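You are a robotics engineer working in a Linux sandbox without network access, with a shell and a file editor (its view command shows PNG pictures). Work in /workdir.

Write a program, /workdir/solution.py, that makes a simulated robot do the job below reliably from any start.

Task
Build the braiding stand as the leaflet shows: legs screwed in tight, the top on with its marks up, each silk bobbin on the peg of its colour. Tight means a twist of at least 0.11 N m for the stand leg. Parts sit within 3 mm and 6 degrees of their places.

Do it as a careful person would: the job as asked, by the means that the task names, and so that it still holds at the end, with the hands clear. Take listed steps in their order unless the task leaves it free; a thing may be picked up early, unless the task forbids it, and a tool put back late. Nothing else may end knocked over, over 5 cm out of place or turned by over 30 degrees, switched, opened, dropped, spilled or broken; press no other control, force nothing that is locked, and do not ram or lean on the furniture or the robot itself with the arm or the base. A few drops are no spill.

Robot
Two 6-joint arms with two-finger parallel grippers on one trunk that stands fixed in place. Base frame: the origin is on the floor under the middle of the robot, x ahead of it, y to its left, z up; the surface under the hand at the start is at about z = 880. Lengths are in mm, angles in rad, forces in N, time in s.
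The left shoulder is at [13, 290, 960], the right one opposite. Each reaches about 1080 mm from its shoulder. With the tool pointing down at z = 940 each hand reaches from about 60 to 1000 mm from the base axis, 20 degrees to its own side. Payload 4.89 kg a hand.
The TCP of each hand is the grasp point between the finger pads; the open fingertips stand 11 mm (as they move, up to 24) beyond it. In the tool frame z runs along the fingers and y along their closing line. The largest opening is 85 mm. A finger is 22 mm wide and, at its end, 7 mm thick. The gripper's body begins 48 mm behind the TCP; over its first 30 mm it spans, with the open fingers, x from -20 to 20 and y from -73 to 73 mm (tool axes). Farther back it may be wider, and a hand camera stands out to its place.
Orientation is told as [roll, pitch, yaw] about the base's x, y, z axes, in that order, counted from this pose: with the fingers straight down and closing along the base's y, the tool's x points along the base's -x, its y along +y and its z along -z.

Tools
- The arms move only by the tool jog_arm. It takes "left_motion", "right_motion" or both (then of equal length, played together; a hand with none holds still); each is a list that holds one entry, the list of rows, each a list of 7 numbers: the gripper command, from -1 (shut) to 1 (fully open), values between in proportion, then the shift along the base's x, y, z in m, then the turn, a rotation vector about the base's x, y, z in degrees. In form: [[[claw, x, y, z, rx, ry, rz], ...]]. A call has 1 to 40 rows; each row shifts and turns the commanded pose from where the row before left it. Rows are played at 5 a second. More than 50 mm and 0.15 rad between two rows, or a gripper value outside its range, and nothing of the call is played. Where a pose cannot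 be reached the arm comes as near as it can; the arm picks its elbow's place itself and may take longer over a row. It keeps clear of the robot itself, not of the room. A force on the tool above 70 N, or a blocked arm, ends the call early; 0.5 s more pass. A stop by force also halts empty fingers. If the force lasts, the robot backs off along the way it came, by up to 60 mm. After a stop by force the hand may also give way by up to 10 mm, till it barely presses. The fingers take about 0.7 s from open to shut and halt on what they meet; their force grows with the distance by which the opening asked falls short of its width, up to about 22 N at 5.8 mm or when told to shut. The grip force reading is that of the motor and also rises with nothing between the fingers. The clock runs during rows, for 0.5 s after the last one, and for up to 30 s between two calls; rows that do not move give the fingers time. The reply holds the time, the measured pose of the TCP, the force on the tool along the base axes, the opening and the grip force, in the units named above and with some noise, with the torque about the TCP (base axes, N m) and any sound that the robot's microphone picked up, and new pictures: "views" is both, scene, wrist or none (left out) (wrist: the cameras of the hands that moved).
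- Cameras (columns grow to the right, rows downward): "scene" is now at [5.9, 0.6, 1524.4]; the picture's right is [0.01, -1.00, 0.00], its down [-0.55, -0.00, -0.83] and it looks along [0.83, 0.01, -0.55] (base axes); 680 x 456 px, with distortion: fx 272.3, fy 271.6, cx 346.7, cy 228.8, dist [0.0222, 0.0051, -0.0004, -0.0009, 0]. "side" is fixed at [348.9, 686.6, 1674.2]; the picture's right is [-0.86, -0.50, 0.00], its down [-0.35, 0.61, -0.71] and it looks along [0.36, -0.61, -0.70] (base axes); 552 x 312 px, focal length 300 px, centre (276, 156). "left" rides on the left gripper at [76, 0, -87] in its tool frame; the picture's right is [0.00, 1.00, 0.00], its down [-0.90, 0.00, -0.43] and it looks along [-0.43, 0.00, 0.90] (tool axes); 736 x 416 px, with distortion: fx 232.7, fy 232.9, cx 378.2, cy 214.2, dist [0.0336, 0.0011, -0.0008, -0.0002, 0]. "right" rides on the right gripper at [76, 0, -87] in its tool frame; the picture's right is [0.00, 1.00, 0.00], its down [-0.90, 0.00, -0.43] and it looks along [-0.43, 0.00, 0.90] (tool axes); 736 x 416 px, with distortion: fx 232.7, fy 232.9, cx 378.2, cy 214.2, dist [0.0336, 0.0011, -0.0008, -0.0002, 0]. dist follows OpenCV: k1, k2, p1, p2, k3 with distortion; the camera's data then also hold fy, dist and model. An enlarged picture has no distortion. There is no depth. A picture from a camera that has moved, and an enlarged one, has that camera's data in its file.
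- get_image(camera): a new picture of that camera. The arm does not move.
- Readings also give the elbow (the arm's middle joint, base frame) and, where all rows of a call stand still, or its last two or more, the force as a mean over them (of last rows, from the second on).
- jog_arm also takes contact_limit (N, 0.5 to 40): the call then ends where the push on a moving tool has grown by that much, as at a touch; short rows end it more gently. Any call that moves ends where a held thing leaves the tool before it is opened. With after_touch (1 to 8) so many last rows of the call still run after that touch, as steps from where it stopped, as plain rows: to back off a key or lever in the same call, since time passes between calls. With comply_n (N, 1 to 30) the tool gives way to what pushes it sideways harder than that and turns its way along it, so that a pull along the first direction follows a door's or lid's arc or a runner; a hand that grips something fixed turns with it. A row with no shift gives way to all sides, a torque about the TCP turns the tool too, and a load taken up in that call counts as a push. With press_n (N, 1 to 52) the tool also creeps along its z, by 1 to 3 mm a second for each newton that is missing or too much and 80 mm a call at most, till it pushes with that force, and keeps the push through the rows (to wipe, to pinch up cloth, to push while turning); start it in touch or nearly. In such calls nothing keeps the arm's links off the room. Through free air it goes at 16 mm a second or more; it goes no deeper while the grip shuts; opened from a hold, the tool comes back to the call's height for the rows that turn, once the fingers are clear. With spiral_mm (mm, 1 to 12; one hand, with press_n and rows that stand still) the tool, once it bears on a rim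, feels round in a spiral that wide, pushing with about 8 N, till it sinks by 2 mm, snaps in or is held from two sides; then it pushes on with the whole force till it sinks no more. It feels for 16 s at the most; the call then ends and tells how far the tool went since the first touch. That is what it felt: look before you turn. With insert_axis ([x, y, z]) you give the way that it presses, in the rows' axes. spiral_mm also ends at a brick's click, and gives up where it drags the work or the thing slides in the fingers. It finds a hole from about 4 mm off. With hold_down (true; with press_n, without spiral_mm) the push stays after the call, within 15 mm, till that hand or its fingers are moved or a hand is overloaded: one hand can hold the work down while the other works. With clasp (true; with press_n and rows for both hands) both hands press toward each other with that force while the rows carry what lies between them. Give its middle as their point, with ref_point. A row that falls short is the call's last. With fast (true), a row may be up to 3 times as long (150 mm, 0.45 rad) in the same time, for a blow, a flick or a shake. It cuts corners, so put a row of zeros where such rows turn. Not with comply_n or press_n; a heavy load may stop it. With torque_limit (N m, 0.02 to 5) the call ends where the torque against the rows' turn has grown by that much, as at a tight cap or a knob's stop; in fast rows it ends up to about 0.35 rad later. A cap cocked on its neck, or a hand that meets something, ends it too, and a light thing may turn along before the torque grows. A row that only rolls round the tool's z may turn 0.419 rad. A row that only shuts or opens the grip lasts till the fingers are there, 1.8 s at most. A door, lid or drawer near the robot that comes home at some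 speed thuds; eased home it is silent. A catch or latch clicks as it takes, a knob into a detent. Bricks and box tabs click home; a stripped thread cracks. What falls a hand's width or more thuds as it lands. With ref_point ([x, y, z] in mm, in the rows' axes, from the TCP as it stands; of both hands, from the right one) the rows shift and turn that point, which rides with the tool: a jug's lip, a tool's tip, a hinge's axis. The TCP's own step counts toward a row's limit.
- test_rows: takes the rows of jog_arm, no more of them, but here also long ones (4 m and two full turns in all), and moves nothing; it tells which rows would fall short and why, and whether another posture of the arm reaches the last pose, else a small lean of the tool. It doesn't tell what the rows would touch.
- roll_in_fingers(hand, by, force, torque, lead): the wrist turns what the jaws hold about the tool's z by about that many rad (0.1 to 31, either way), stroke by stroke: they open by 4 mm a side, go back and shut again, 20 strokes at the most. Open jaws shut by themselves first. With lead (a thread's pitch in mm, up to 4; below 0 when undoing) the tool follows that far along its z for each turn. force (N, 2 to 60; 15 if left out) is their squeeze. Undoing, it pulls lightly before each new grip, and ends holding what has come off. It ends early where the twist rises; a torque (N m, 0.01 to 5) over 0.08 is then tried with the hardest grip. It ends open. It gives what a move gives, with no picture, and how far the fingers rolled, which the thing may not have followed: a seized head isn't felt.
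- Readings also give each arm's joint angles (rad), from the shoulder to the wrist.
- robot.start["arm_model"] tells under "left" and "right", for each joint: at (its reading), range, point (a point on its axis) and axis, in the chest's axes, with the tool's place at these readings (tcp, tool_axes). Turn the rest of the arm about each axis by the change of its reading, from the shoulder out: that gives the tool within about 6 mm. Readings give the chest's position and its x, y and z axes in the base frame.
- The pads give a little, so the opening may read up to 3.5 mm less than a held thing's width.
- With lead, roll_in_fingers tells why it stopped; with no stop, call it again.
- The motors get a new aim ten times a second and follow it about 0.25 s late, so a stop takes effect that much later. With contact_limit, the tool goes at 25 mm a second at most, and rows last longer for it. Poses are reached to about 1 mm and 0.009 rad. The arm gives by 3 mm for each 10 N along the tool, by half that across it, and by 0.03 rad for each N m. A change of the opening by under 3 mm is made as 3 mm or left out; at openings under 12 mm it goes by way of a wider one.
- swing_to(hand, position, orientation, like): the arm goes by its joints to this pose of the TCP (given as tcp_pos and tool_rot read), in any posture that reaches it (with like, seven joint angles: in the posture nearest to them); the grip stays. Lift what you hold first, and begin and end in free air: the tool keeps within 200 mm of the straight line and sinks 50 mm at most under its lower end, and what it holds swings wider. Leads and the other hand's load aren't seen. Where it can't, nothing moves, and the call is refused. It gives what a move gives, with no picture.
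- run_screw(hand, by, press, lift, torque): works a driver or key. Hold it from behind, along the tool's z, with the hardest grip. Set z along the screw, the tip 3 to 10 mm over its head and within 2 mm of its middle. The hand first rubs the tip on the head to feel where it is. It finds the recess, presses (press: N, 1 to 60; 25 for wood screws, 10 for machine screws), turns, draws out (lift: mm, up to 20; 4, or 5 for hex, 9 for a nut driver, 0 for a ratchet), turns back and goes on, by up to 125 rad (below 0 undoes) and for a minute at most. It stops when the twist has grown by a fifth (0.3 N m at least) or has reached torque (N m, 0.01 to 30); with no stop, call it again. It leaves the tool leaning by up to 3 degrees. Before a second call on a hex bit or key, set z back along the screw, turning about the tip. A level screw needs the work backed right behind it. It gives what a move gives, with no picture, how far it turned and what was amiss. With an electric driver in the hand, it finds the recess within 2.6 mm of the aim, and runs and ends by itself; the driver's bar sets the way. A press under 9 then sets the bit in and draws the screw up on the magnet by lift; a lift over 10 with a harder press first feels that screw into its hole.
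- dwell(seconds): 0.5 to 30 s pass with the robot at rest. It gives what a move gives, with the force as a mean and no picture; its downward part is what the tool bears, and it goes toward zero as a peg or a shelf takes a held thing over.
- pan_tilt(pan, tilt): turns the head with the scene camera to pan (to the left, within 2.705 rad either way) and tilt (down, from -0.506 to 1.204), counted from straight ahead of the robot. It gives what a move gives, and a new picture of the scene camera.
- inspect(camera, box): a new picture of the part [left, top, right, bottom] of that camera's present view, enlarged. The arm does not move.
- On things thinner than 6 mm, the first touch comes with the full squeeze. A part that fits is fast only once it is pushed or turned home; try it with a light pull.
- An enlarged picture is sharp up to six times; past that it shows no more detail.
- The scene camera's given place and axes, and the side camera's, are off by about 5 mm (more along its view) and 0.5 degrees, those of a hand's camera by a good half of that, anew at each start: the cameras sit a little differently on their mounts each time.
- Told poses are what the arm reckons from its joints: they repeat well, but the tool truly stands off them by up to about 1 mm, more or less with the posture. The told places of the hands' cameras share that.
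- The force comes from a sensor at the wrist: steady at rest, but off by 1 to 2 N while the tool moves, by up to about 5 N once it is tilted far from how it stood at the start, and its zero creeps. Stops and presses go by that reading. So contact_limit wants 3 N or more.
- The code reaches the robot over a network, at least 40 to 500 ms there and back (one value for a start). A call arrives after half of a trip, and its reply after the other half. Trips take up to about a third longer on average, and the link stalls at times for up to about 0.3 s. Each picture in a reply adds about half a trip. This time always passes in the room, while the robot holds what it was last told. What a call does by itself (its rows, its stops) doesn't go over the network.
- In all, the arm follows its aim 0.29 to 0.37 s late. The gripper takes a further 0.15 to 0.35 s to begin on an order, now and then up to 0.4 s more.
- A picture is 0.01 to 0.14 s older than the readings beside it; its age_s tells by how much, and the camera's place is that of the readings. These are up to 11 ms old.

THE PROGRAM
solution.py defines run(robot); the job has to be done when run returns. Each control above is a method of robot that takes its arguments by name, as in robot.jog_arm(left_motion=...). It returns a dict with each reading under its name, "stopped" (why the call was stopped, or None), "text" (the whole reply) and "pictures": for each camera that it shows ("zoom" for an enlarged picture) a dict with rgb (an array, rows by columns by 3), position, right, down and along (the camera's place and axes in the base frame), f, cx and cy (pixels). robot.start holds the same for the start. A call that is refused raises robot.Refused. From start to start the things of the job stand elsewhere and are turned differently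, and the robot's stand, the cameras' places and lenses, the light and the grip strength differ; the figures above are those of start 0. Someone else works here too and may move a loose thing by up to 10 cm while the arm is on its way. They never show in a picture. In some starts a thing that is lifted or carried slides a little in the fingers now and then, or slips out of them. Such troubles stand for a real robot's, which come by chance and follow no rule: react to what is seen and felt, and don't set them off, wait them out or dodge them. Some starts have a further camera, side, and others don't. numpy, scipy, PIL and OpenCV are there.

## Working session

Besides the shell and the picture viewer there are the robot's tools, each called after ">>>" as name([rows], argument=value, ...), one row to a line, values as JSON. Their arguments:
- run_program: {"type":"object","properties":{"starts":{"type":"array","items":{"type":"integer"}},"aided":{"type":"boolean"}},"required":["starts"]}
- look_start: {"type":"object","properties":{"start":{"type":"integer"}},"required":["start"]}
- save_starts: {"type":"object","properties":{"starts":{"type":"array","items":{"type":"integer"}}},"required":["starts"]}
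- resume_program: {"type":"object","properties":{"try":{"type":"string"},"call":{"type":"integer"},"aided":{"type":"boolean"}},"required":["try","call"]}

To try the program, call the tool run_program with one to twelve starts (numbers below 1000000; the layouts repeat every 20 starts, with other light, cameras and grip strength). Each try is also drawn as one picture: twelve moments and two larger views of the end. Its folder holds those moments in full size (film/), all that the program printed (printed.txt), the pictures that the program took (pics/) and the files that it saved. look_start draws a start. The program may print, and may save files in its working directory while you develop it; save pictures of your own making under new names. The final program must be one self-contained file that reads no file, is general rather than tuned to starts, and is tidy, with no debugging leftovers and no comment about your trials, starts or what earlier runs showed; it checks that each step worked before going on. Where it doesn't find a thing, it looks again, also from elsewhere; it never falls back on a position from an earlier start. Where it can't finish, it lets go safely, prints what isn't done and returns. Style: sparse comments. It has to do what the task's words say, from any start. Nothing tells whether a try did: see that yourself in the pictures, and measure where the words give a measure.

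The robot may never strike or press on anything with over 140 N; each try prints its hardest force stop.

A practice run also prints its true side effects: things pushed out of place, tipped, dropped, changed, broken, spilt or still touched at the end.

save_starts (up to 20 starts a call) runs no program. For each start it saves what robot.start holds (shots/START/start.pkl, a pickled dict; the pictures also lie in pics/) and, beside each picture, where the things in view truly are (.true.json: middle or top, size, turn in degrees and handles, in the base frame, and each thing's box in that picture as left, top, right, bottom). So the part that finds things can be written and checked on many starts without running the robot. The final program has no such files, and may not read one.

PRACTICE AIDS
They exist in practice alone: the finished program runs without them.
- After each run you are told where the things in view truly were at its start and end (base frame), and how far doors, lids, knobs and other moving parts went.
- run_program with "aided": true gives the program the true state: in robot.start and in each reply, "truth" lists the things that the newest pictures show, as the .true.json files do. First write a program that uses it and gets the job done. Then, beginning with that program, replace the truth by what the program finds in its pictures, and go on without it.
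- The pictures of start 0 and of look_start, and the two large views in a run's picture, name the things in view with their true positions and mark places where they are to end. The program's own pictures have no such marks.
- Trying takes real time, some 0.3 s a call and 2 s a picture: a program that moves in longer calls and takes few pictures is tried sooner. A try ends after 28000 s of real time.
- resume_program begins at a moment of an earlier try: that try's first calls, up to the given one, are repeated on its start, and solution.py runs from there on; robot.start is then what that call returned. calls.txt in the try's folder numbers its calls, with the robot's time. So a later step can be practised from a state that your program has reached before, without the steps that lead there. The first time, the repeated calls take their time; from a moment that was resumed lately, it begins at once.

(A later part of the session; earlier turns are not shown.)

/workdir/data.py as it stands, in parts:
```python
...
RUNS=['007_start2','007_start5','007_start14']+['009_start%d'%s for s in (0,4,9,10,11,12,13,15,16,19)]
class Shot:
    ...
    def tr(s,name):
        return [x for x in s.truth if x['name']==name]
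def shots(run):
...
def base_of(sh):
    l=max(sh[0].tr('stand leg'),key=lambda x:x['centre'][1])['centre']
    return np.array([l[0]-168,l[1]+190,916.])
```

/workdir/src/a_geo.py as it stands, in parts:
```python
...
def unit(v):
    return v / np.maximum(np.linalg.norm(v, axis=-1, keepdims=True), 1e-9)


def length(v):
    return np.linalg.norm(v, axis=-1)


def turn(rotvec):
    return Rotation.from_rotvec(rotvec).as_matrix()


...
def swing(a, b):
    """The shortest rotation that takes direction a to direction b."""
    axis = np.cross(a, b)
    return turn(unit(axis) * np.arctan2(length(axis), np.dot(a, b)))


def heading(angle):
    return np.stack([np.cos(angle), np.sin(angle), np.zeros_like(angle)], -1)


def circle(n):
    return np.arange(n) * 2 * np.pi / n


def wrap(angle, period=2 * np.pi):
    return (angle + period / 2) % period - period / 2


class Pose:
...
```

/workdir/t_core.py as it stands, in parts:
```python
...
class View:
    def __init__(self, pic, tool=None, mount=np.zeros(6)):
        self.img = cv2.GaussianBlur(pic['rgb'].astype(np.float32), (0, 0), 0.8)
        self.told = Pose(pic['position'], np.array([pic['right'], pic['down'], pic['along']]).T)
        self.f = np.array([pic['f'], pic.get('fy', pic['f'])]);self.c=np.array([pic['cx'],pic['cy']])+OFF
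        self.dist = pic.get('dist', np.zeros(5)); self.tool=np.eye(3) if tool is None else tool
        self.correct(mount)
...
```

View /workdir/v/a.png

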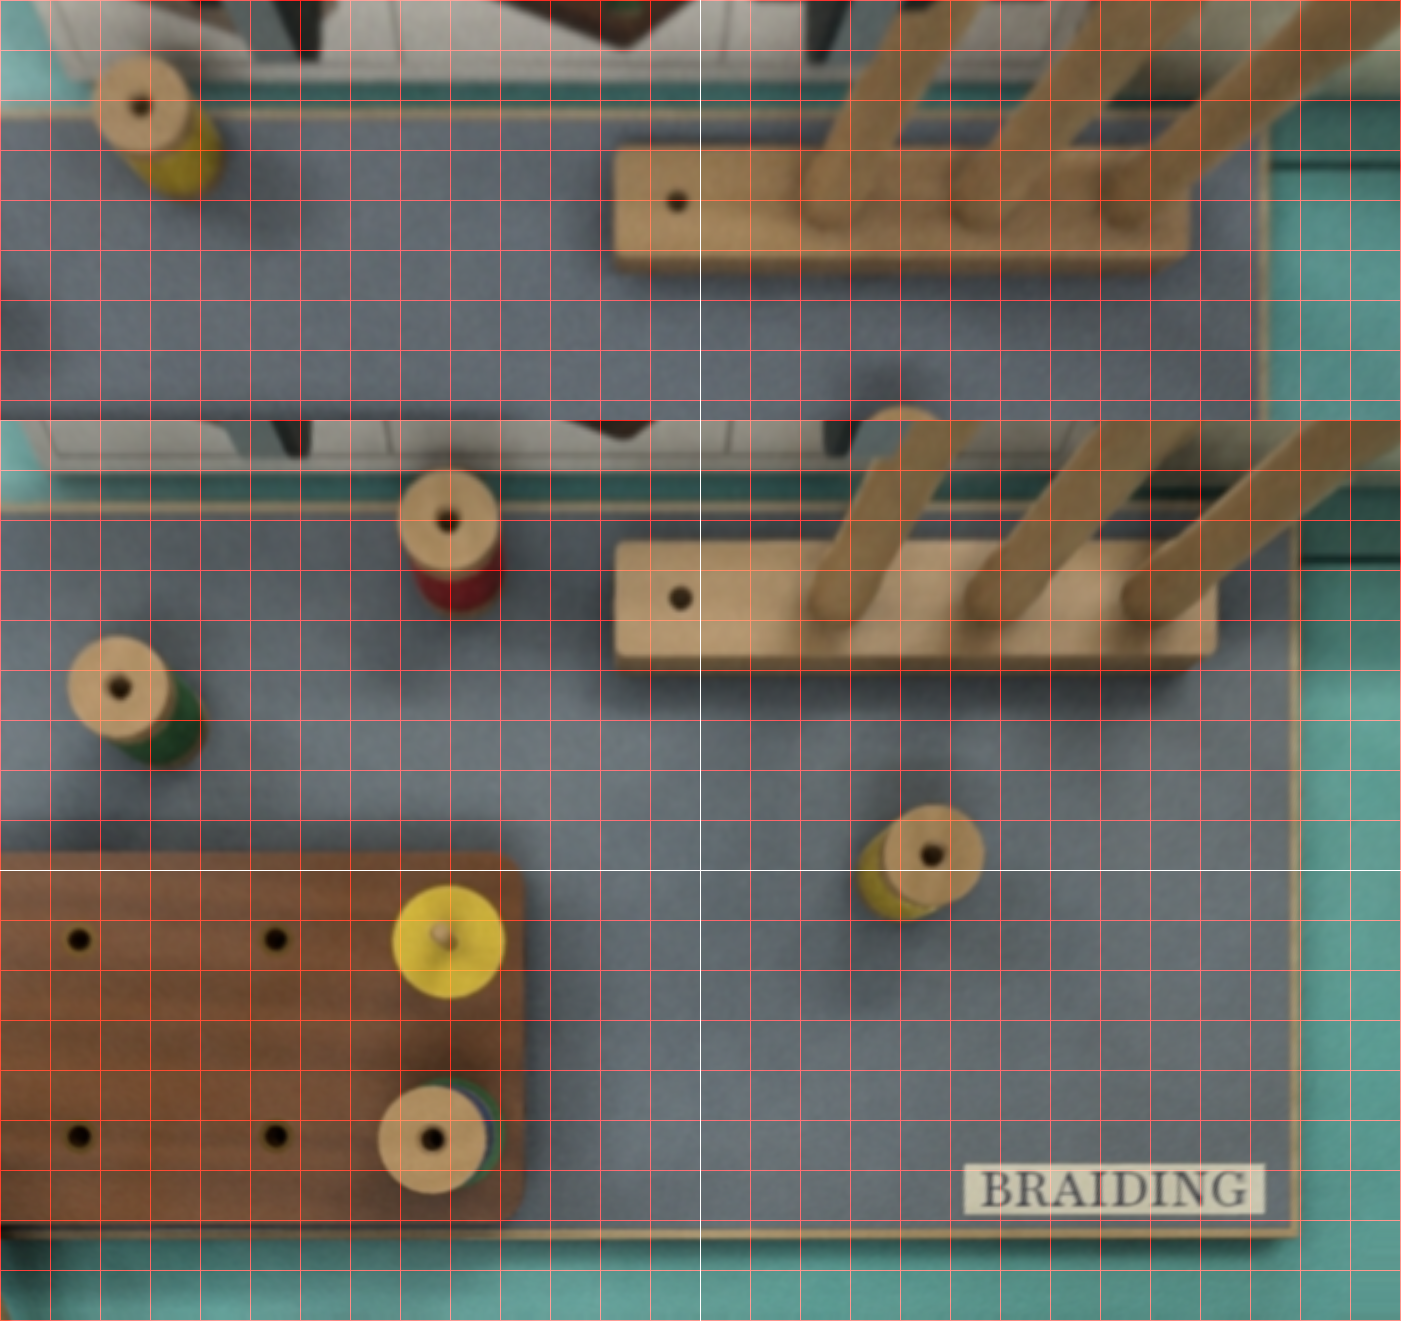

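```bash
cd /workdir && cat > src/b_parts.py <<'E'


# ---------------------------------------------------------------- the parts

# hue and its tolerance in degrees, least and most saturation
COLOURS = {
    'red': (-1, 11, 0.36, 1.1), 'yellow': (49, 9.5, 0.54, 1.1), 'green': (124, 25, 0.23, 1.1),
    'blue': (221, 14, 0.32, 1.1), 'dark': (23, 7, 0.14, 0.74), 'light': (35.5, 7, 0.2, 0.63),
    'grey': (0, 360, -1, 0.23),
}
CORNERS = np.array([[-1, 1, 0], [1, 1, 0], [1, -1, 0], [-1, -1, 0]], float)
SILKS = ('red', 'blue', 'yellow', 'green')
IS, NOT, AROUND = range(3)


def spiral(n):
    return (np.arange(n) + 0.5) / n, heading(np.arange(n) * 2.39996)


def disc(r0, r1, z, n, centre=0, up=1):
    s, out = spiral(n)
    return out * np.sqrt(r0 ** 2 + s * (r1 ** 2 - r0 ** 2))[:, None] + Z * z + centre, np.tile(Z * up, (n, 1))


def tube(r, z0, z1, n):
    s, out = spiral(n)
    return out * r + Z * (z0 + s * (z1 - z0))[:, None], out


def rim(r, z, gap, n, up=1):
    s, out = spiral(n)
    normals = out * np.sqrt(1 - s ** 2)[:, None] + Z * up * s[:, None]
    return out * r + Z * z + normals * gap, normals


def sheet(half_x, half_y, nx, ny, centre=0):
    points = np.array([[x, y, 0] for x in np.linspace(-half_x, half_x, nx) for y in np.linspace(-half_y, half_y, ny)])
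    return points + centre, np.tile(Z, (len(points), 1))


def border(half_x, half_y, nx, ny, centre=0):
    return join(sheet(half_x, half_y, 2, ny, centre), sheet(half_x, half_y, nx, 2, centre))


def ring(r, z, n, centre=0, facing=None):
    """Points and tangents of a circle; with an eye point, only the arc that faces it."""
    out = heading(circle(n))
    points = out * r + Z * z + centre
    keep = np.ones(n, bool) if facing is None else (unit(facing - points) * out).sum(1) > 0.08
    return points[keep], np.cross(Z, out)[keep]


def line(a, b, n):
    return np.linspace(a, b, n), np.tile(unit(np.subtract(b, a)), (n, 1))


def flanks(eye, r, z0, z1, n):
    spread = np.arccos(min(1, r / max(length(eye[:2]), 1e-6)))
    sides = heading(np.arctan2(eye[1], eye[0]) + np.array([-spread, spread])) * r
    return join(*(line(side + Z * z0, side + Z * z1, n) for side in sides))


def rectangle(half_x, half_y, nx, ny, centre=0, corner=15):
    return join(*(line(s * half_x * X - (half_y - corner) * Y + centre, s * half_x * X + (half_y - corner) * Y + centre, ny)
                  for s in (-1, 1)),
                *(line(s * half_y * Y - (half_x - corner) * X + centre, s * half_y * Y + (half_x - corner) * X + centre, nx)
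                  for s in (-1, 1)))


def join(*pieces):
    return tuple(np.concatenate(column) for column in zip(*pieces))


def balls(points, radius):
    return np.c_[points, np.full(len(points), radius)]


class Part:
    """skin: what colour shows where. outline: the edges seen from an eye point.
    solids: boxes (centre, three half sizes) and cylinders (centre, radius and half height)."""
    pose = None
    fixed = False
    middle = np.zeros(3)

    @property
    def centre(self):
        return self.pose(self.middle)

    def obstacles(self):
        return [(self.pose @ Pose(centre), np.array(half, float)) for centre, half in self.solids]


class Base(Part):
    name, colour, radius = 'base', 'dark', 110
    thickness = 24
    holes = CORNERS * 37
    pegs = dict(zip(SILKS, CORNERS * [36, 102, 0]))
    skin = [('dark', IS, *join(sheet(64, 66, 4, 4), sheet(66, 122, 2, 7), sheet(6, 124, 2, 7))),
            ('dark', NOT, *border(84, 144, 5, 9)),
            *((colour, IS, *disc(11, 20, 0, 14, peg)) for colour, peg in pegs.items())]
    solids = [([0, 0, -12], [70, 130, 12]), *((peg + Z * 13, [4, 13]) for peg in pegs.values())]

    def outline(self, eye):
        return join(rectangle(70, 130, 15, 30), *(ring(4.1, 0.2, 14, hole) for hole in self.holes),
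                    *(ring(21, 0.2, 40, peg) for peg in self.pegs.values()))


class Board(Part):
    name, colour, radius = 'board', 'grey', 450
    thickness = 12
    rack = np.array([100.0, -280, 18])
    slots = rack + np.outer([90, 30, -30, -90], Y)
    skin = [('grey', IS, *border(134, 426, 7, 18)), ('grey', NOT, *border(154, 446, 7, 18)),
            ('light', IS, *sheet(15, 108, 2, 8, rack))]
    solids = [([0, 0, -6], [148, 440, 6]), (rack - Z * 9, [22, 115, 9])]

    def outline(self, eye):
        return join(rectangle(146, 438, 15, 40), rectangle(22, 115, 4, 20, self.rack, 6),
                    *(ring(4.5, 0, 12, slot) for slot in self.slots))


class Leaflet(Part):
    """A tent card; its origin is the middle of its front foot."""
    name, colour, radius = 'leaflet', 'grey', 250
    face = Pose([48, 0, 132.5], turn(-Y * 1.224))
    back = Pose([144, 0, 132.5], turn(Y * 1.224))
    skin = [('grey', IS, face(border(134, 203, 9, 12)[0]), np.tile(face.axis, (42, 1))),
            ('grey', NOT, face(sheet(120, 220, 12, 2)[0]), np.tile(face.axis, (24, 1)))]

    def outline(self, eye):
        points, tangents = rectangle(141, 210, 25, 25)
        return self.face(points), tangents @ self.face.R.T

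    def obstacles(self):
        return [(self.pose @ side @ Pose(-Z * 1.5), np.array([141, 210, 1.5])) for side in (self.face, self.back)] + [
            (self.pose @ Pose([96, 0, 60]), np.array([52, 205, 60.0]))]


class Leg(Part):
    """Its origin is the middle of the foot: the stud lies below, the tenon ends 166 above."""
    name, colour, radius = 'leg', 'light', 100
    middle = Z * 80.0
    skin = [('light', IS, *tube(10, 3, 147, 70)),
            ('light', IS, *join(tube(4, 153, 165, 10), disc(0, 10, 150, 8), tube(11, 135, 149, 10))),
            ('light', AROUND, *tube(16, 10, 150, 110)),
            ('light', AROUND, *join(rim(12, 0, 5, 40, -1), tube(11, 159, 166, 12), rim(5, 166, 5, 16)))]
    solids = [(Z * 75, [12, 75]), (Z * 78, [5, 88])]
    balls = np.r_[balls(np.outer(np.linspace(10, 140, 10), Z), 13), balls([Z * 161, Z * -5], 5)]

    def outline(self, eye):
        pieces = [flanks(eye, 12, 1, 16, 8), flanks(eye, 10.6, 32, 88, 12), flanks(eye, 12, 103, 149, 14),
                  flanks(eye, 5, 152, 163, 4), ring(12, 0, 40, facing=eye if eye[2] > 0 else None),
                  ring(12, 150, 40, facing=eye if eye[2] < 150 else None)]
        return join(*pieces)


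class Top(Part):
    """Its origin is the middle of the marked face."""
    name, colour, radius = 'top', 'dark', 85
    middle = Z * -9.0
    skin = [('dark', IS, *join(disc(33, 44, 0, 20), disc(60, 72, 0, 40))),
            ('dark', NOT, *disc(0, 9, -9, 8)),
            ('dark', AROUND, *join(rim(74, 0, 5, 70), rim(74, -18, 5, 70, -1), tube(79, -18, 0, 30))),
            ('pale', IS, *disc(28.8, 29.2, 0, 24)),
            ('pale', IS, np.concatenate([heading(circle(4)) * r for r in (55, 58, 61, 67)]), np.tile(Z, (16, 1))),
            ('hole', IS, *join(*(disc(0, 4, 0, 5, hole) for hole in Base.holes)))]
    solids = [(middle, [74, 9])]
    balls = np.r_[balls(heading(circle(28)) * 65 + middle, 9.5), balls(heading(circle(14)) * 42 + middle, 9.5)]

    def outline(self, eye):
        return join(ring(74, 0, 72), ring(21.9, 0, 30), ring(74, -18, 72, facing=eye),
                    *(ring(5.4, 0, 16, hole) for hole in Base.holes))


class Bobbin(Part):
    radius = 32
    solids = [([0, 0, 0], [18, 20])]
    balls = np.r_[balls([heading(a) * 11 + Z * z for a in circle(8) for z in (-13, 13)], 7), balls([[0, 0, 0]], 18)]

    def __init__(self, colour):
        self.name, self.colour = colour + ' bobbin', colour
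        self.skin = [(colour, IS, *tube(18, -11, 11, 60)),
                     ('light', IS, *join(tube(18, 14, 19, 20), tube(18, -19, -14, 20),
                                         disc(7, 17, 20, 16), disc(7, 17, -20, 16, up=-1))),
                     (colour + ' light', AROUND, *join(tube(22, -20, 20, 50), rim(18, 20, 4, 40), rim(18, -20, 4, 40, -1)))]

    def outline(self, eye):
        pieces = [flanks(eye, 18, -18, 18, 10), ring(18, 12.5, 40, facing=eye), ring(18, -12.5, 40, facing=eye)]
        for end in (-1, 1):
            if eye[2] * end > 20 + 0.15 * length(eye):
                pieces += [ring(17.9, 20 * end, 40), ring(5.4, 20 * end, 16)]
            else:
                pieces.append(ring(17.9, 20 * end, 40, facing=eye))
        return join(*pieces)
E
cat > src/c_vision.py <<'E'


# ---------------------------------------------------------------- seeing

class View:
    """A picture with its camera. mount corrects the told camera pose, in the axes of what carries it."""

    def __init__(self, picture, mount, carrier=np.eye(3)):
        self.image = cv2.GaussianBlur(picture['rgb'].astype(np.float32), (0, 0), 0.8)
        self.size = np.array(self.image.shape[1::-1])
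        self.told = Pose(picture['position'], np.transpose([picture[k] for k in ('right', 'down', 'along')]))
        self.focal = np.array([picture['f'], picture.get('fy', picture['f'])])
        self.middle = np.array([picture['cx'], picture['cy']])
        self.dist = picture.get('dist')
        self.carrier = carrier
        self.clear = np.ones(self.image.shape[:2], np.float32)
        self.maps = {}
        self.correct(mount)

    def correct(self, mount):
        self.eye = Pose(self.told.t + self.carrier @ mount[:3], turn(self.carrier @ mount[3:]) @ self.told.R)

    def project(self, points):
        local = self.eye.local(points)
        xy = np.clip(local[..., :2] / np.maximum(local[..., 2:], 1), -4, 4)
        if self.dist is not None:
            k1, k2, p1, p2, k3 = self.dist
            x, y = xy[..., 0], xy[..., 1]
            r2 = x * x + y * y
            radial = 1 + r2 * (k1 + r2 * (k2 + r2 * k3))
            xy = np.stack([x * radial + 2 * p1 * x * y + p2 * (r2 + 2 * x * x),
                           y * radial + 2 * p2 * x * y + p1 * (r2 + 2 * y * y)], -1)
        return xy * self.focal + self.middle

    def sample(self, image, uv):
        grid = uv.reshape(len(uv), -1, 2).astype(np.float32)
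        return cv2.remap(image, grid, None, cv2.INTER_LINEAR).reshape(uv.shape[:-1] + image.shape[2:])

    def hide(self, spheres):
        """Leaves out what these spheres cover."""
        depth = self.eye.local(spheres[:, :3])[:, 2]
        for centre, radius in zip(spheres[depth > 25, :3], spheres[depth > 25, 3]):
            across = swing(Z, unit(centre - self.eye.t))
            edge = self.project(centre + radius * heading(circle(12)) @ across.T)
            cv2.fillConvexPoly(self.clear, np.round(edge).astype(np.int32), 0)

    def colour(self, name):
        """How much each pixel looks like the named material, from 0 to 1."""
        if 'hsv' not in self.maps:
            self.maps['hsv'] = cv2.split(cv2.cvtColor(self.image, cv2.COLOR_RGB2HSV))
        if name not in self.maps:
            hue, saturation, value = self.maps['hsv']
            if ' ' in name:
                share = np.maximum(*map(self.colour, name.split()))
            elif name in ('hole', 'pale'):
                wood = self.colour('dark')
                around = cv2.blur(value * wood, (61, 61)) / (cv2.blur(wood, (61, 61)) + 1e-3) + 1
                share = (0.85 - value / around) * 4 if name == 'hole' else (value / around - 1.04) * 6
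            else:
                centre, tolerance, least, most = COLOURS[name]
                share = np.minimum((tolerance - np.abs(wrap(hue - centre, 360))) / 3,
                                   np.minimum(saturation - least, most - saturation) / 0.06)
                share = np.minimum(share + 0.5, (value - 15) / 15)
            self.maps[name] = np.clip(share, 0, 1).astype(np.float32)
        return self.maps[name]

    def edges(self, points, tangents, reach):
        """Looks across an expected outline for edges within reach (mm).
        Gives the pixels per mm of shift, the offsets, their weights and which points are in sight."""
        uv = self.project(points)
        jacobian = np.stack([self.project(points + 0.1 * axis) - uv for axis in np.eye(3)], -1) * 10
        along = unit((jacobian @ tangents[..., None])[..., 0])
        across = along[:, ::-1] * [1, -1]
        gain = (across[:, None] @ jacobian)[:, 0]
        span = np.maximum(reach * length(gain), 2.5)
        steps = np.linspace(-1, 1, 25)
        probes = uv[:, None] + (steps * span[:, None])[..., None] * across[:, None]
        gap = np.maximum(1, span / 12)[:, None, None] * across[:, None]
        contrast = length(sum(self.sample(self.image, probes + gap + k * along[:, None])
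                              - self.sample(self.image, probes - gap + k * along[:, None]) for k in (-1.5, 0, 1.5)) / 3)
        before, here, after = contrast[:, :-2], contrast[:, 1:-1], contrast[:, 2:]
        peaks = here * (here > before) * (here >= after)
        best = np.arange(len(uv)), (np.sqrt(peaks) * np.exp(-steps[1:-1] ** 2)).argmax(1)
        fraction = 0.5 * (before - after)[best] / np.minimum((before - 2 * here + after)[best], -1e-3)
        offset = (steps[1:-1][best[1]] + np.clip(fraction, -1, 1) / 12) * span
        seen = self.sample(self.clear, probes[:, ::12]).min(1) > 0.99
        weight = seen * np.clip((peaks[best] - 4) / 12, 0, 1) / (1 + (3 * offset / span) ** 2) ** 2
        return gain, offset, weight, seen


def likeness(view, part, R, t):
    """How well the colours agree with the part at each of many poses: about 0.9 if so, 0.5 if out of sight."""
    eye = np.einsum('nji,nj->ni', R, view.eye.t - t)
    total = 0
    for colour, mode, points, normals in part.skin:
        facing = (eye @ normals.T - (points * normals).sum(1)) / length(eye - part.middle)[:, None]
        weight = np.abs(facing) < 0.25 if mode == AROUND else np.clip(5 * facing - 0.4, 0, 1)
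        uv = view.project(t[:, None] + points @ R.transpose(0, 2, 1))
        hit = view.sample(view.colour(colour), uv)
        seen = weight * view.sample(view.clear, uv)
        doubt = 0.06 * weight.sum(1) + 0.1
        agree = ((seen * (hit if mode == IS else 1 - hit)).sum(1) + 0.5 * doubt) / (seen.sum(1) + doubt)
        total = total + np.log(0.08 + 0.92 * agree)
    return np.exp(total / len(part.skin))


def nudged(pose, frame, change):
    """The pose after shifts and turns that are given in the axes of frame and about its origin."""
    R = turn(change[..., 3:] @ frame.R.T)
    return R @ pose.R, frame.t + change[..., :3] @ frame.R.T + R @ (pose.t - frame.t)


def match_colours(view, part, guess, spread, frame):
    """An evolutionary search around the guess for the pose whose colours fit best."""
    rng = np.random.default_rng(0)
    trials = rng.normal(size=(300, 6))
    trials[0] = 0
    for step in 0.6 * 0.62 ** np.arange(8):
        fitness = likeness(view, part, *nudged(guess, frame, trials * spread)) - 0.002 * (trials ** 2).sum(1)
        best = trials[np.argsort(-fitness)[:10]]
        trials = np.r_[best, np.repeat(best, 10, 0) + step * rng.normal(size=(100, 6))]
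    return best[0] * spread


def match_edges(views, part, guess, spread, frame, change, reaches, mount=None, mount_spread=0):
    """Fits the outline to the pictures. A mount that is given is fitted with it, in place.
    Gives the pose, the number of outline points in sight and the share of them that lie on an edge."""
    x = np.r_[change, np.zeros(6)]
    prior = 1 / (np.r_[spread, np.zeros(6) + mount_spread] + 1e-6) ** 2
    first_mount = None if mount is None else mount.copy()
    for reach in np.repeat(reaches, 2):
        pose = Pose(*nudged(guess, frame, x[:6])[::-1])
        H, b, sighted, agreed = np.diag(prior), -prior * x, 0, 0
        for view in views:
            points, tangents = part.outline(pose.local(view.eye.t))
            points = pose(points)
            gain, offset, weight, seen = view.edges(points, tangents @ pose.R.T, reach)
            A = np.c_[gain @ frame.R, np.cross(points - frame(x[:3]), gain) @ frame.R,
                      -gain @ view.carrier, -np.cross(points - view.eye.t, gain) @ view.carrier]
            sighted, agreed = sighted + seen.sum(), agreed + (weight > 0.15).sum()
            weight = weight / (1 + (0.2 * length(gain)) ** 2)
            H, b = H + A.T @ (A * weight[:, None]), b + A.T @ (weight * offset)
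        x += np.linalg.solve(H, b)
        if mount is not None:
            mount[:] = first_mount + x[6:]
            for view in views:
                view.correct(mount)
    return Pose(*nudged(guess, frame, x[:6])[::-1]), sighted, agreed / max(sighted, 1)


def spread(shift, height, tilt=0.0, yaw=0.0):
    return np.array([shift, shift, height, tilt, tilt, yaw])


def locate(view, part, guess, spread, frame=None):
    """The part's pose near a guess, with a score from 0 to 1."""
    frame = frame or Pose(guess(part.middle))
    change = match_colours(view, part, guess, spread, frame)
    pose, sighted, share = match_edges([view], part, guess, spread, frame, change, (3, 2, 1.2, 0.8))
    colours = likeness(view, part, pose.R[None], pose.t[None])[0]
    return pose, colours * min(1, 0.5 + share) * min(1, sighted / 30)


def detect(view, part, rests, step, count=3):
    """Rough poses anywhere in the picture. A rest is a rotation and the height of the part's middle."""
    grid = np.mgrid[290:1020:step, -700:850:step, 0:1].reshape(3, -1).T.astype(float)
    uv = view.project(grid + Z * rests[0][1])
    grid = grid[((uv > -40) & (uv < view.size + 40)).all(1)]
    if not len(grid):
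        return []
    scale = view.focal[0] / length(grid.mean(0) + Z * rests[0][1] - view.eye.t)
    box = 2 * int(scale * min(part.radius, 60) / 2) + 1
    nearby = cv2.blur(view.colour(part.colour), (box, box))
    found = []
    for R, height in rests:
        spots = grid + Z * height
        amount = view.sample(nearby, view.project(spots))
        spots = spots[np.argsort(-amount)[:min(2500, (amount > 0.12).sum())]]
        if len(spots):
            origins = spots - R @ part.middle
            scores = likeness(view, part, np.broadcast_to(R, (len(spots), 3, 3)), origins)
            found += [(scores[i], Pose(origins[i], R)) for i in np.argsort(-scores)[:40]]
    poses = []
    for score, pose in sorted(found, key=lambda item: -item[0]):
        if all(length(pose(part.middle) - other(part.middle)) > 2.5 * step for other in poses):
            poses.append(pose)
            if len(poses) == count:
                break
    return poses
E
cat > build.sh <<'E'
cat src/[a-z]_*.py > main.py
E
sh build.sh; cat > t6.py <<'E'
from data import *
from main import *
import time
def draw(v,part,pose,im=None):
    im=np.clip(v.image,0,255).astype(np.uint8) if im is None else im
    P,T=part.outline(pose.local(v.eye.t))
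    for u in v.project(pose(P)): cv2.circle(im,tuple(np.round(u*16).astype(int).tolist()),12,(255,255,255),-1,cv2.LINE_AA,4)
    return im
LIE=turn(Y*np.pi/2)
if __name__=='__main__':
  for run in RUNS:
    sh=shots(run);B=base_of(sh);t0=time.time()
    full=View(sh[0].pic,np.zeros(6));tiles=[View(s.pic,np.zeros(6)) for s in sh[1:4]]
    def best(part,views,rests,step,sp,count=2):
        c=[locate(v,part,p,sp) for v in views for p in detect(v,part,rests,step,count)]
        c.sort(key=lambda x:-x[1]);p=c[0][0]
        o=[x[1] for x in c if length(x[0].t-p.t)>25]
        return p,c[0][1],max(o+[0])
    p,q,q2=best(Base(),[full],[(turn(Z*a),916) for a in circle(24)],14,spread(10,2,0,.15))
    print(run,'base',p.t-B,'%.1f q %.2f %.2f t %.1f'%(np.degrees(p.yaw),q,q2,time.time()-t0),end='')
    p,q=max((locate(v,Base(),p,spread(5,2,0,.05)) for v in tiles),key=lambda x:x[1]);d=p.t-B;print(' ->',d,'%.2f'%q);t0=time.time()
    bp,q=locate(full,Board(),p@Pose([50,30,-24]),spread(60,2,0,.08));print('   board',bp.t-B-d-[68,0,-24],'%.1f q %.2f'%(np.degrees(bp.yaw),q),end='')
    lp,q=locate(full,Leaflet(),bp@Pose([170,-100,-12]),np.array([20,60,1,0,0,.05]));print(' leaflet',lp.t-B-d-[232,-143,-36],'%.1f q %.2f t %.1f'%(np.degrees(lp.yaw),q,time.time()-t0));t0=time.time()
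    t=sh[0].tr('round stand top')[0]
    p,q,q2=best(Top(),tiles,[(np.eye(3),901+d[2])],10,spread(6,2,0,.5));print('   top',p.t-d-t['centre']-Z*9,'%.1f q %.2f %.2f t %.1f'%(wrap(np.degrees(p.yaw)-t['yaw'],90),q,q2,time.time()-t0));t0=time.time()
    print('   bob',end=' ')
    for c in SILKS:
        p,q,q2=best(Bobbin(c),tiles,[(np.eye(3),912+d[2])]+[(turn(Z*a)@LIE,905+d[2]) for a in circle(12)[:6]],8,spread(5,5,.1,.2))
        t=min(sh[0].tr('silk bobbin'),key=lambda t:length(t['centre']-p.t))
        print(np.round(p.t-d-t['centre']).astype(int),'%d/%d %.2f %.2f'%(np.degrees(p.tilt),t['tilt'],q,q2),end=' | ')
    print('t %.1f'%(time.time()-t0));print('   legs',end=' ')
    for s in Board.slots:
        p,q=max((locate(v,Leg(),bp@Pose(s),spread(6,2)) for v in tiles),key=lambda x:x[1]);print(np.round(p.t-d-B-[68,0,-24]-s).astype(int),'%.2f'%q,end=' | ')
    print()
E
python3 t6.py
```

```text
007_start2 base [ 4.11  1.09 -0.15] 0.2 q 0.86 0.39 t 0.3 -> [ 4.35  0.45 -0.98] 0.92
   board [-5.73  0.33 -1.49] -0.7 q 0.85 leaflet [-0.55 -1.2  -1.91] -0.0 q 0.75 t 0.0
   top [ 264.73 -507.81   -0.2 ] -30.2 q 0.48 0.48 t 0.3
   bob [-1  0  2] 0/0 0.96 0.56 | [0 0 1] 0/0 0.87 0.36 | [-1  0  1] 0/0 0.95 0.45 | [-7 -1  5] 89/90 0.90 0.48 | t 0.8
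   legs [-2  1 -1] 0.68 | [-15   2  -4] 0.64 | [-7  2 -3] 0.79 | [-6  2 -2] 0.78 | 
007_start5 base [4.7  0.54 0.15] -0.2 q 0.75 0.00 t 0.4 -> [ 3.51 -0.52  0.15] 0.87
   board [-6.98 -0.57  0.63] 0.7 q 0.77 leaflet [11.89 -1.01  0.44] 2.9 q 0.78 t 0.0
   top [ 185.34 -433.74   -0.55] 41.0 q 0.53 0.46 t 0.3
   bob [-1  0  0] 0/0 0.92 0.54 | [-1  0  1] 0/0 0.96 0.33 | [-2  0  1] 0/0 0.95 0.44 | [0 0 1] 0/0 0.97 0.57 | t 0.8
   legs [-10   2  -1] 0.77 | [-12   3  -2] 0.74 | [-11   1  -1] 0.51 | [-9  4 -2] 0.70 | 
007_start14 base [13.98  6.35 -0.77] 0.5 q 0.86 0.00 t 0.3 -> [14.44  5.43 -1.88] 0.88
   board [-2.28  2.26 -0.37] -0.7 q 0.86 leaflet [27.76 12.43 -0.68] -1.7 q 0.77 t 0.0
   top [ 344.43 -376.06   -0.36] -12.4 q 0.44 0.43 t 0.3
   bob [2 1 0] 0/0 0.86 0.48 | [1 2 1] 0/0 0.96 0.35 | [0 1 1] 0/0 0.96 0.59 | [0 2 1] 0/0 0.96 0.41 | t 0.8
   legs [-4  2 -2] 0.74 | [-24   6  -3] 0.51 | [-23   8  -3] 0.47 | [-24  15  -3] 0.53 | 
009_start0 base [ 7.13 -3.35 -2.65] -0.1 q 0.63 0.00 t 0.3 -> [ 6.5  -4.43 -3.17] 0.84
   board [-11.52   1.37  -0.9 ] -0.0 q 0.80 leaflet [26.03  3.79 -0.32] -0.4 q 0.76 t 0.0
   top [ 109.3  -515.46    0.04] 37.1 q 0.42 0.42 t 0.2
   bob [-2  0  1] 0/0 0.94 0.37 | [0 0 0] 0/0 0.96 0.36 | [-1  0  0] 0/0 0.95 0.50 | [ 0  0 -1] 0/0 0.81 0.38 | t 0.8
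   legs [-10   2  -1] 0.81 | [-6  2 -1] 0.82 | [-8  3 -1] 0.76 | [-2  1  1] 0.82 | 
009_start4 base [12.11  0.89  3.55] -0.5 q 0.80 0.00 t 0.3 -> [8.32 0.09 6.7 ] 0.85
   board [-5.48  1.2  -0.61] -1.5 q 0.82 leaflet [20.86 11.33 -1.03] -0.9 q 0.81 t 0.0
   top [ 178.23 -459.84   -0.14] -19.4 q 0.48 0.46 t 0.2
   bob [ 1 -1 -1] 0/0 0.96 0.38 | [-2  0  0] 0/0 0.86 0.37 | [-1 -1  2] 0/0 0.96 0.50 | [ 0 -1  1] 0/0 0.96 0.39 | t 0.8
   legs [-6  0 -1] 0.79 | [-9  1  0] 0.80 | [-11   2   0] 0.78 | [-2 -1 -1] 0.81 | 
009_start9 base [ 2.16 -9.93  3.43] 0.7 q 0.85 0.00 t 0.3 -> [ -0.2  -10.99   5.38] 0.87
   board [-3.84 -1.04  1.37] 0.7 q 0.83 leaflet [28.6   2.31  1.46] 0.9 q 0.79 t 0.0
   top [-94.69 -23.2    0.05] -35.7 q 0.52 0.49 t 0.3
   bob [0 0 3] 0/0 0.89 0.44 | [ 2 -1  3] 0/0 0.86 0.38 | [-1  0  1] 0/0 0.93 0.54 | [-1  0  0] 0/0 0.94 0.39 | t 0.9
   legs [2 1 2] 0.79 | [-2  2  1] 0.81 | [5 0 2] 0.75 | [1 1 2] 0.80 | 
009_start10 base [ 3.98 -3.27 -1.81] 0.1 q 0.68 0.00 t 0.4 -> [ 5.85 -3.94 -4.87] 0.85
   board [ 2.78 -2.66  0.78] -0.1 q 0.78 leaflet [22.36  4.66  1.  ] -1.3 q 0.80 t 0.0
   top [ 1.38  0.79 -2.06] 0.4 q 0.96 0.54 t 0.3
   bob [0 0 0] 0/0 0.94 0.43 | [0 0 1] 0/0 0.94 0.31 | [0 0 0] 0/0 0.91 0.50 | [0 0 0] 0/0 0.95 0.34 | t 0.8
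   legs [ 5 -1  2] 0.78 | [ 5 -1  2] 0.81 | [ 9 -3  3] 0.63 | [-3  1 -1] 0.67 | 
009_start11 base [0.25 9.23 3.27] -0.5 q 0.65 0.00 t 0.3 -> [-2.76  7.76  5.95] 0.83
   board [-6.87  3.44  0.6 ] -1.3 q 0.81 leaflet [29.19  5.76  0.5 ] -3.4 q 0.68 t 0.0
   top [195.63  27.58  -0.38] 3.4 q 0.42 0.40 t 0.3
   bob [-2  0  0] 0/0 0.95 0.43 | [-1  0 -1] 0/0 0.95 0.35 | [-3  1 -1] 0/0 0.94 0.48 | [-1  0  1] 0/0 0.95 0.42 | t 0.8
   legs [-4 -1  0] 0.80 | [-11   1   0] 0.85 | [-14   3  -1] 0.79 | [-6  1  0] 0.79 | 
009_start12 base [3.93 2.6  0.38] -0.3 q 0.68 0.00 t 0.3 -> [3.49 1.64 0.05] 0.79
   board [-3.81  3.94  2.  ] -0.3 q 0.80 leaflet [12.69 -1.18  1.65] 2.0 q 0.78 t 0.0
   top [-16.5   88.47  -0.72] -28.1 q 0.45 0.44 t 0.2
   bob [-1  0  1] 0/0 0.95 0.41 | [-1  0  0] 0/0 0.96 0.39 | [-2  0  0] 0/0 0.94 0.51 | [0 0 1] 0/0 0.94 0.44 | t 0.7
   legs [-8  1  1] 0.79 | [-13   3   1] 0.81 | [-10   3   4] 0.78 | [-1 -1 -1] 0.79 | 
009_start13 base [4.84 7.11 6.75] -0.1 q 0.85 0.30 t 0.3 -> [1.66 6.08 9.7 ] 0.86
   board [-1.67  1.27 -1.24] -0.2 q 0.76 leaflet [16.93 -0.   -1.  ] 2.3 q 0.78 t 0.0
   top [ 0.05 -0.09  1.21] 0.4 q 0.96 0.50 t 0.2
   bob [ 0  0 -1] 0/0 0.95 0.45 | [0 0 0] 0/0 0.95 0.36 | [-1  0  1] 0/0 0.97 0.59 | [0 0 1] 0/0 0.96 0.35 | t 0.8
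   legs [ 2 -1 -2] 0.78 | [ 2 -1 -2] 0.82 | [-4  1 -1] 0.76 | [ 2 -1 -2] 0.80 | 
009_start15 base [11.01  1.18  0.13] -0.3 q 0.86 0.00 t 0.3 -> [10.7   0.31  0.01] 0.87
   board [-1.49  1.32 -1.27] -1.3 q 0.89 leaflet [11.51  0.62 -1.76] 0.4 q 0.79 t 0.0
   top [ 377.57 -518.31    0.66] -19.6 q 0.48 0.45 t 0.2
   bob [-2  0  1] 0/0 0.89 0.49 | [0 0 1] 0/0 0.96 0.39 | [0 0 0] 0/0 0.94 0.50 | [0 0 1] 0/0 0.96 0.41 | t 0.8
   legs [-5  0 -2] 0.80 | [-9  2 -1] 0.82 | [ 0 -2 -1] 0.79 | [ 0 -2 -1] 0.80 | 
009_start16 base [6.77 9.71 1.93] 0.8 q 0.79 0.00 t 0.3 -> [4.63 8.43 3.55] 0.86
   board [-11.6    1.79  -2.06] 0.5 q 0.82 leaflet [35.55 10.04 -1.59] -2.2 q 0.74 t 0.0
   top [ 131.91 -599.09   -1.01] 21.0 q 0.49 0.44 t 0.2
   bob [3 1 1] 0/0 0.94 0.45 | [2 0 1] 0/0 0.95 0.35 | [1 2 0] 0/0 0.92 0.52 | [-8  1  6] 89/90 0.90 0.38 | t 0.7
   legs [ 6  1 -2] 0.79 | [-5  4 -1] 0.81 | [-4  4 -2] 0.75 | [ 7  0 -1] 0.78 | 
009_start19 base [1.48 2.4  3.26] 0.3 q 0.79 0.00 t 0.3 -> [-0.15  1.8   4.34] 0.85
   board [0.51 1.72 1.72] -0.1 q 0.86 leaflet [4.41 0.04 1.18] 4.2 q 0.79 t 0.0
   top [ 135.57 -620.21   -0.65] -30.8 q 0.54 0.46 t 0.2
   bob [-6  0  4] 89/90 0.91 0.00 | [1 0 1] 0/0 0.92 0.37 | [0 0 1] 0/0 0.96 0.40 | [-2  0  1] 0/0 0.96 0.36 | t 0.7
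   legs [-9  0  0] 0.63 | [-4  2  0] 0.70 | [ 5 -1  3] 0.71 | [3 0 0] 0.77 | 
```

```bash
cd /workdir && python3 - <<'E'
s=open('src/b_parts.py').read()
s=s.replace("""            ('dark', AROUND, *join(rim(74, 0, 5, 70), rim(74, -18, 5, 70, -1), tube(79, -18, 0, 30))),
            ('pale', IS, *disc(28.8, 29.2, 0, 24)),
            ('pale', IS, np.concatenate([heading(circle(4)) * r for r in (55, 58, 61, 67)]), np.tile(Z, (16, 1))),
            ('hole', IS, *join(*(disc(0, 4, 0, 5, hole) for hole in Base.holes)))]
""","""            ('dark', AROUND, *join(rim(74, 0, 5, 70), rim(74, -18, 5, 70, -1), tube(79, -18, 0, 30)))]
    marks = [('pale', IS, np.concatenate([heading(circle(4)) * r for r in (55, 58, 61, 67)]), np.tile(Z, (16, 1))),
             ('hole', IS, *join(*(disc(0, 4, 0, 5, hole) for hole in Base.holes)))]
""")
s=s.replace("""    pose = None
    fixed = False
""","""    pose = None
    fixed = False
    marks = []
""")
open('src/b_parts.py','w').write(s)
s=open('src/c_vision.py').read()
a=s.index('def likeness');b=s.index('def nudged')
s=s[:a]+'''def likeness(views, part, R, t, skin=None):
    """How well the colours agree with the part at each of many poses: about 0.9 if so, 0.5 if out of sight."""
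    skin = skin or part.skin
    total = 0
    for colour, mode, points, normals in skin:
        placed = t[:, None] + points @ R.transpose(0, 2, 1)
        agreed = sighted = doubt = 0
        for view in views:
            eye = np.einsum('nji,nj->ni', R, view.eye.t - t)
            facing = (eye @ normals.T - (points * normals).sum(1)) / length(eye - part.middle)[:, None]
            weight = np.abs(facing) < 0.25 if mode == AROUND else np.clip(5 * facing - 0.4, 0, 1)
            uv = view.project(placed)
            hit = view.sample(view.colour(colour), uv)
            seen = weight * view.sample(view.clear, uv)
            agreed = agreed + (seen * (hit if mode == IS else 1 - hit)).sum(1)
            sighted = sighted + seen.sum(1)
            doubt = np.maximum(doubt, 0.06 * weight.sum(1) + 0.1)
        total = total + np.log(0.08 + 0.92 * (agreed + 0.5 * doubt) / (sighted + doubt))
    return np.exp(total / len(skin))


'''+s[b:]
s=s.replace("def match_colours(view, part","def match_colours(views, part").replace("fitness = likeness(view, part","fitness = likeness(views, part").replace("scores = likeness(view, part","scores = likeness([view], part")
a=s.index('def match_edges');b=s.index('def spread')
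s=s[:a]+'''def match_edges(views, part, guess, spread, frame, change, reaches, mount=None, mount_spread=0):
    """Fits the outline to the pictures; a mount that is given is fitted with it, in place.
    Gives the change of pose and how well it is borne out by edges, from 0 to 1."""
    x = np.r_[change, np.zeros(6)]
    prior = 1 / (np.r_[spread, np.zeros(6) + mount_spread] + 1e-6) ** 2
    first_mount = None if mount is None else mount.copy()
    for reach in np.repeat(reaches, 2):
        pose = Pose(*nudged(guess, frame, x[:6]))
        H, b, sighted, agreed = np.diag(prior), -prior * x, 0, 0
        for view in views:
            points, tangents = part.outline(pose.local(view.eye.t))
            points = pose(points)
            gain, offset, weight, seen = view.edges(points, tangents @ pose.R.T, reach)
            A = np.c_[gain @ frame.R, np.cross(points - frame(x[:3]), gain) @ frame.R,
                      -gain @ view.carrier, -np.cross(points - view.eye.t, gain) @ view.carrier]
            sighted, agreed = sighted + seen.sum(), agreed + (weight > 0.15).sum()
            weight = weight / (1 + (0.2 * length(gain)) ** 2)
            H, b = H + A.T @ (A * weight[:, None]), b + A.T @ (weight * offset)
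        x += np.linalg.solve(H, b)
        if mount is not None:
            mount[:] = first_mount + x[6:]
            for view in views:
                view.correct(mount)
    return x[:6], min(1, 0.55 + agreed / max(sighted, 1)) * min(1, sighted / 30)


'''+s[b:]
s=s.replace("    return R @ pose.R, frame.t + change[..., :3] @ frame.R.T + R @ (pose.t - frame.t)","    return frame.t + change[..., :3] @ frame.R.T + R @ (pose.t - frame.t), R @ pose.R")
s=s.replace("def likeness(views, part, R, t, skin=None)","def likeness(views, part, t, R, skin=None)").replace("np.broadcast_to(R, (len(spots), 3, 3)), origins)","origins, np.broadcast_to(R, (len(spots), 3, 3)))")
a=s.index('def locate');b=s.index('def detect')
s=s[:a]+'''def locate(views, part, guess, spread, frame=None):
    """The part's pose near a guess, with a score from 0 to 1."""
    frame = frame or Pose(guess(part.middle))
    change = match_colours(views, part, guess, spread, frame)
    change, support = match_edges(views, part, guess, spread, frame, change, (4, 2.5, 1.5, 0.8))
    pose = Pose(*nudged(guess, frame, change))
    if part.marks:
        turned = pose.R @ turn(np.outer(np.radians(np.arange(-45, 45)), Z))
        scores = likeness(views, part, np.tile(pose.t, (len(turned), 1)), turned, part.marks)
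        guess = Pose(pose.t, turned[scores.argmax()])
        change, support = match_edges(views, part, guess, spread, frame, np.zeros(6), (2, 1.2, 0.8))
        pose = Pose(*nudged(guess, frame, change))
    return pose, support * likeness(views, part, pose.t[None], pose.R[None])[0]


'''+s[b:]
open('src/c_vision.py','w').write(s)
s=open('t6.py').read()
s=s.replace("locate(v,","locate([v],").replace("locate(full,","locate([full]+tiles,")
s=s.replace("    t=sh[0].tr('round stand top')[0]\n","    t=sh[0].tr('round stand top')[0];ims.append(draw(full,Leaflet(),lp,draw(full,Board(),bp))[100:340,150:600]);ims2.append(draw(tiles[1],Leaflet(),lp,draw(tiles[1],Board(),bp)))\n")
s=s.replace("  for run in RUNS:","  ims=[];ims2=[]\n  for run in RUNS:")
s=s[:s.index("    print('   bob'")]+"  Image.fromarray(np.vstack([np.hstack(ims[k:k+3]) for k in (0,3,6)])).save('v/a.png');Image.fromarray(np.vstack([np.hstack(ims2[k:k+2]) for k in (3,5)])).save('v/b.png')\n"
open('t7.py','w').write(s)
E
sh build.sh; python3 t7.py
```

```text
007_start2 base [ 4.11  1.09 -0.15] 0.2 q 0.86 0.42 t 0.3 -> [ 4.36  0.45 -0.98] 0.92
   board [-1.27  0.65 -0.96] -0.6 q 0.84 leaflet [ -4.81 169.15  -0.28] 4.0 q 0.73 t 0.2
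   top [ 1.08  1.09 -2.21] -0.3 q 0.95 0.56 t 0.3
007_start5 base [4.7  0.54 0.15] -0.2 q 0.75 0.00 t 0.4 -> [ 3.51 -0.52  0.16] 0.87
   board [-6.37  9.32 -0.08] -2.0 q 0.78 leaflet [18.33  2.56 -0.62] 0.5 q 0.81 t 0.1
   top [1.02 0.21 0.  ] -0.3 q 0.96 0.53 t 0.3
007_start14 base [13.98  6.35 -0.77] 0.5 q 0.86 0.00 t 0.3 -> [14.44  5.43 -1.88] 0.88
   board [-3.44  0.25  1.04] -0.3 q 0.80 leaflet [36.59 13.93  0.77] -0.5 q 0.82 t 0.2
   top [-2.65 -0.23  0.99] 0.5 q 0.95 0.62 t 0.3
009_start0 base [ 7.13 -3.35 -2.65] -0.1 q 0.63 0.00 t 0.3 -> [ 6.5  -4.43 -3.17] 0.84
   board [-6.21  2.45  0.01] -1.2 q 0.84 leaflet [24.13  4.22 -0.02] 2.0 q 0.67 t 0.2
   top [ 1.59  1.43 -1.56] -0.3 q 0.95 0.55 t 0.3
009_start4 base [12.11  0.89  3.55] -0.5 q 0.80 0.00 t 0.3 -> [8.32 0.09 6.71] 0.85
   board [-4.8   2.01  0.93] -1.5 q 0.87 leaflet [18.47 10.71  0.49] -1.1 q 0.82 t 0.2
   top [ 0.56 -0.73  2.27] 0.1 q 0.96 0.64 t 0.3
009_start9 base [ 2.16 -9.93  3.43] 0.7 q 0.85 0.00 t 0.3 -> [ -0.12 -10.96   5.29] 0.87
   board [-4.05 -4.89  2.  ] 0.3 q 0.86 leaflet [25.87  8.47  1.82] -0.4 q 0.64 t 0.2
   top [ 0.21  0.57 -4.16] 0.1 q 0.96 0.58 t 0.3
009_start10 base [ 3.98 -3.27 -1.81] 0.1 q 0.68 0.00 t 0.4 -> [ 5.84 -3.94 -4.87] 0.85
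   board [-4.34  0.15 -0.77] -1.1 q 0.76 leaflet [20.57  1.12 -0.18] 0.2 q 0.81 t 0.2
   top [ 1.7   0.96 -2.34] 0.4 q 0.95 0.62 t 0.3
009_start11 base [0.25 9.23 3.27] -0.5 q 0.65 0.00 t 0.3 -> [-2.76  7.76  5.95] 0.83
   board [-5.41  4.89  0.17] -1.6 q 0.83 leaflet [-39.95 113.67   0.14] -4.3 q 0.58 t 0.2
   top [0.91 0.24 2.12] -0.2 q 0.95 0.54 t 0.3
009_start12 base [3.93 2.6  0.38] -0.3 q 0.68 0.00 t 0.3 -> [3.49 1.64 0.05] 0.79
   board [-6.07  3.26  1.76] -1.3 q 0.87 leaflet [14.22  1.1   1.38] 0.9 q 0.76 t 0.2
   top [ 0.73 -0.4   1.51] 0.3 q 0.96 0.63 t 0.3
009_start13 base [4.84 7.11 6.75] -0.1 q 0.85 0.31 t 0.4 -> [1.68 6.08 9.69] 0.86
   board [-5.82  1.43  2.5 ] -1.0 q 0.83 leaflet [17.14  7.12  2.56] -0.2 q 0.69 t 0.2
   top [-0.21 -0.22  1.46] 0.4 q 0.95 0.56 t 0.3
009_start15 base [11.01  1.18  0.13] -0.3 q 0.86 0.00 t 0.3 -> [10.69  0.31  0.02] 0.87
   board [-1.55  1.1  -1.32] -1.3 q 0.88 leaflet [18.66  0.27 -1.58] -0.4 q 0.78 t 0.2
   top [ 1.45 -0.26  0.89] -0.0 q 0.95 0.53 t 0.3
009_start16 base [6.77 9.71 1.93] 0.8 q 0.79 0.00 t 0.3 -> [4.65 8.43 3.53] 0.86
   board [-5.1   2.25  0.73] -0.4 q 0.86 leaflet [ 0.95 92.25  0.31] 5.7 q 0.71 t 0.2
   top [-2.96  1.35 -0.1 ] 0.7 q 0.96 0.56 t 0.3
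009_start19 base [1.48 2.4  3.26] 0.3 q 0.79 0.00 t 0.3 -> [-0.15  1.8   4.34] 0.85
   board [-3.66  0.8   0.02] -0.4 q 0.84 leaflet [21.45  1.78 -0.  ] 0.3 q 0.78 t 0.2
   top [-0.39  0.63 -1.06] -0.1 q 0.96 0.57 t 0.3
```

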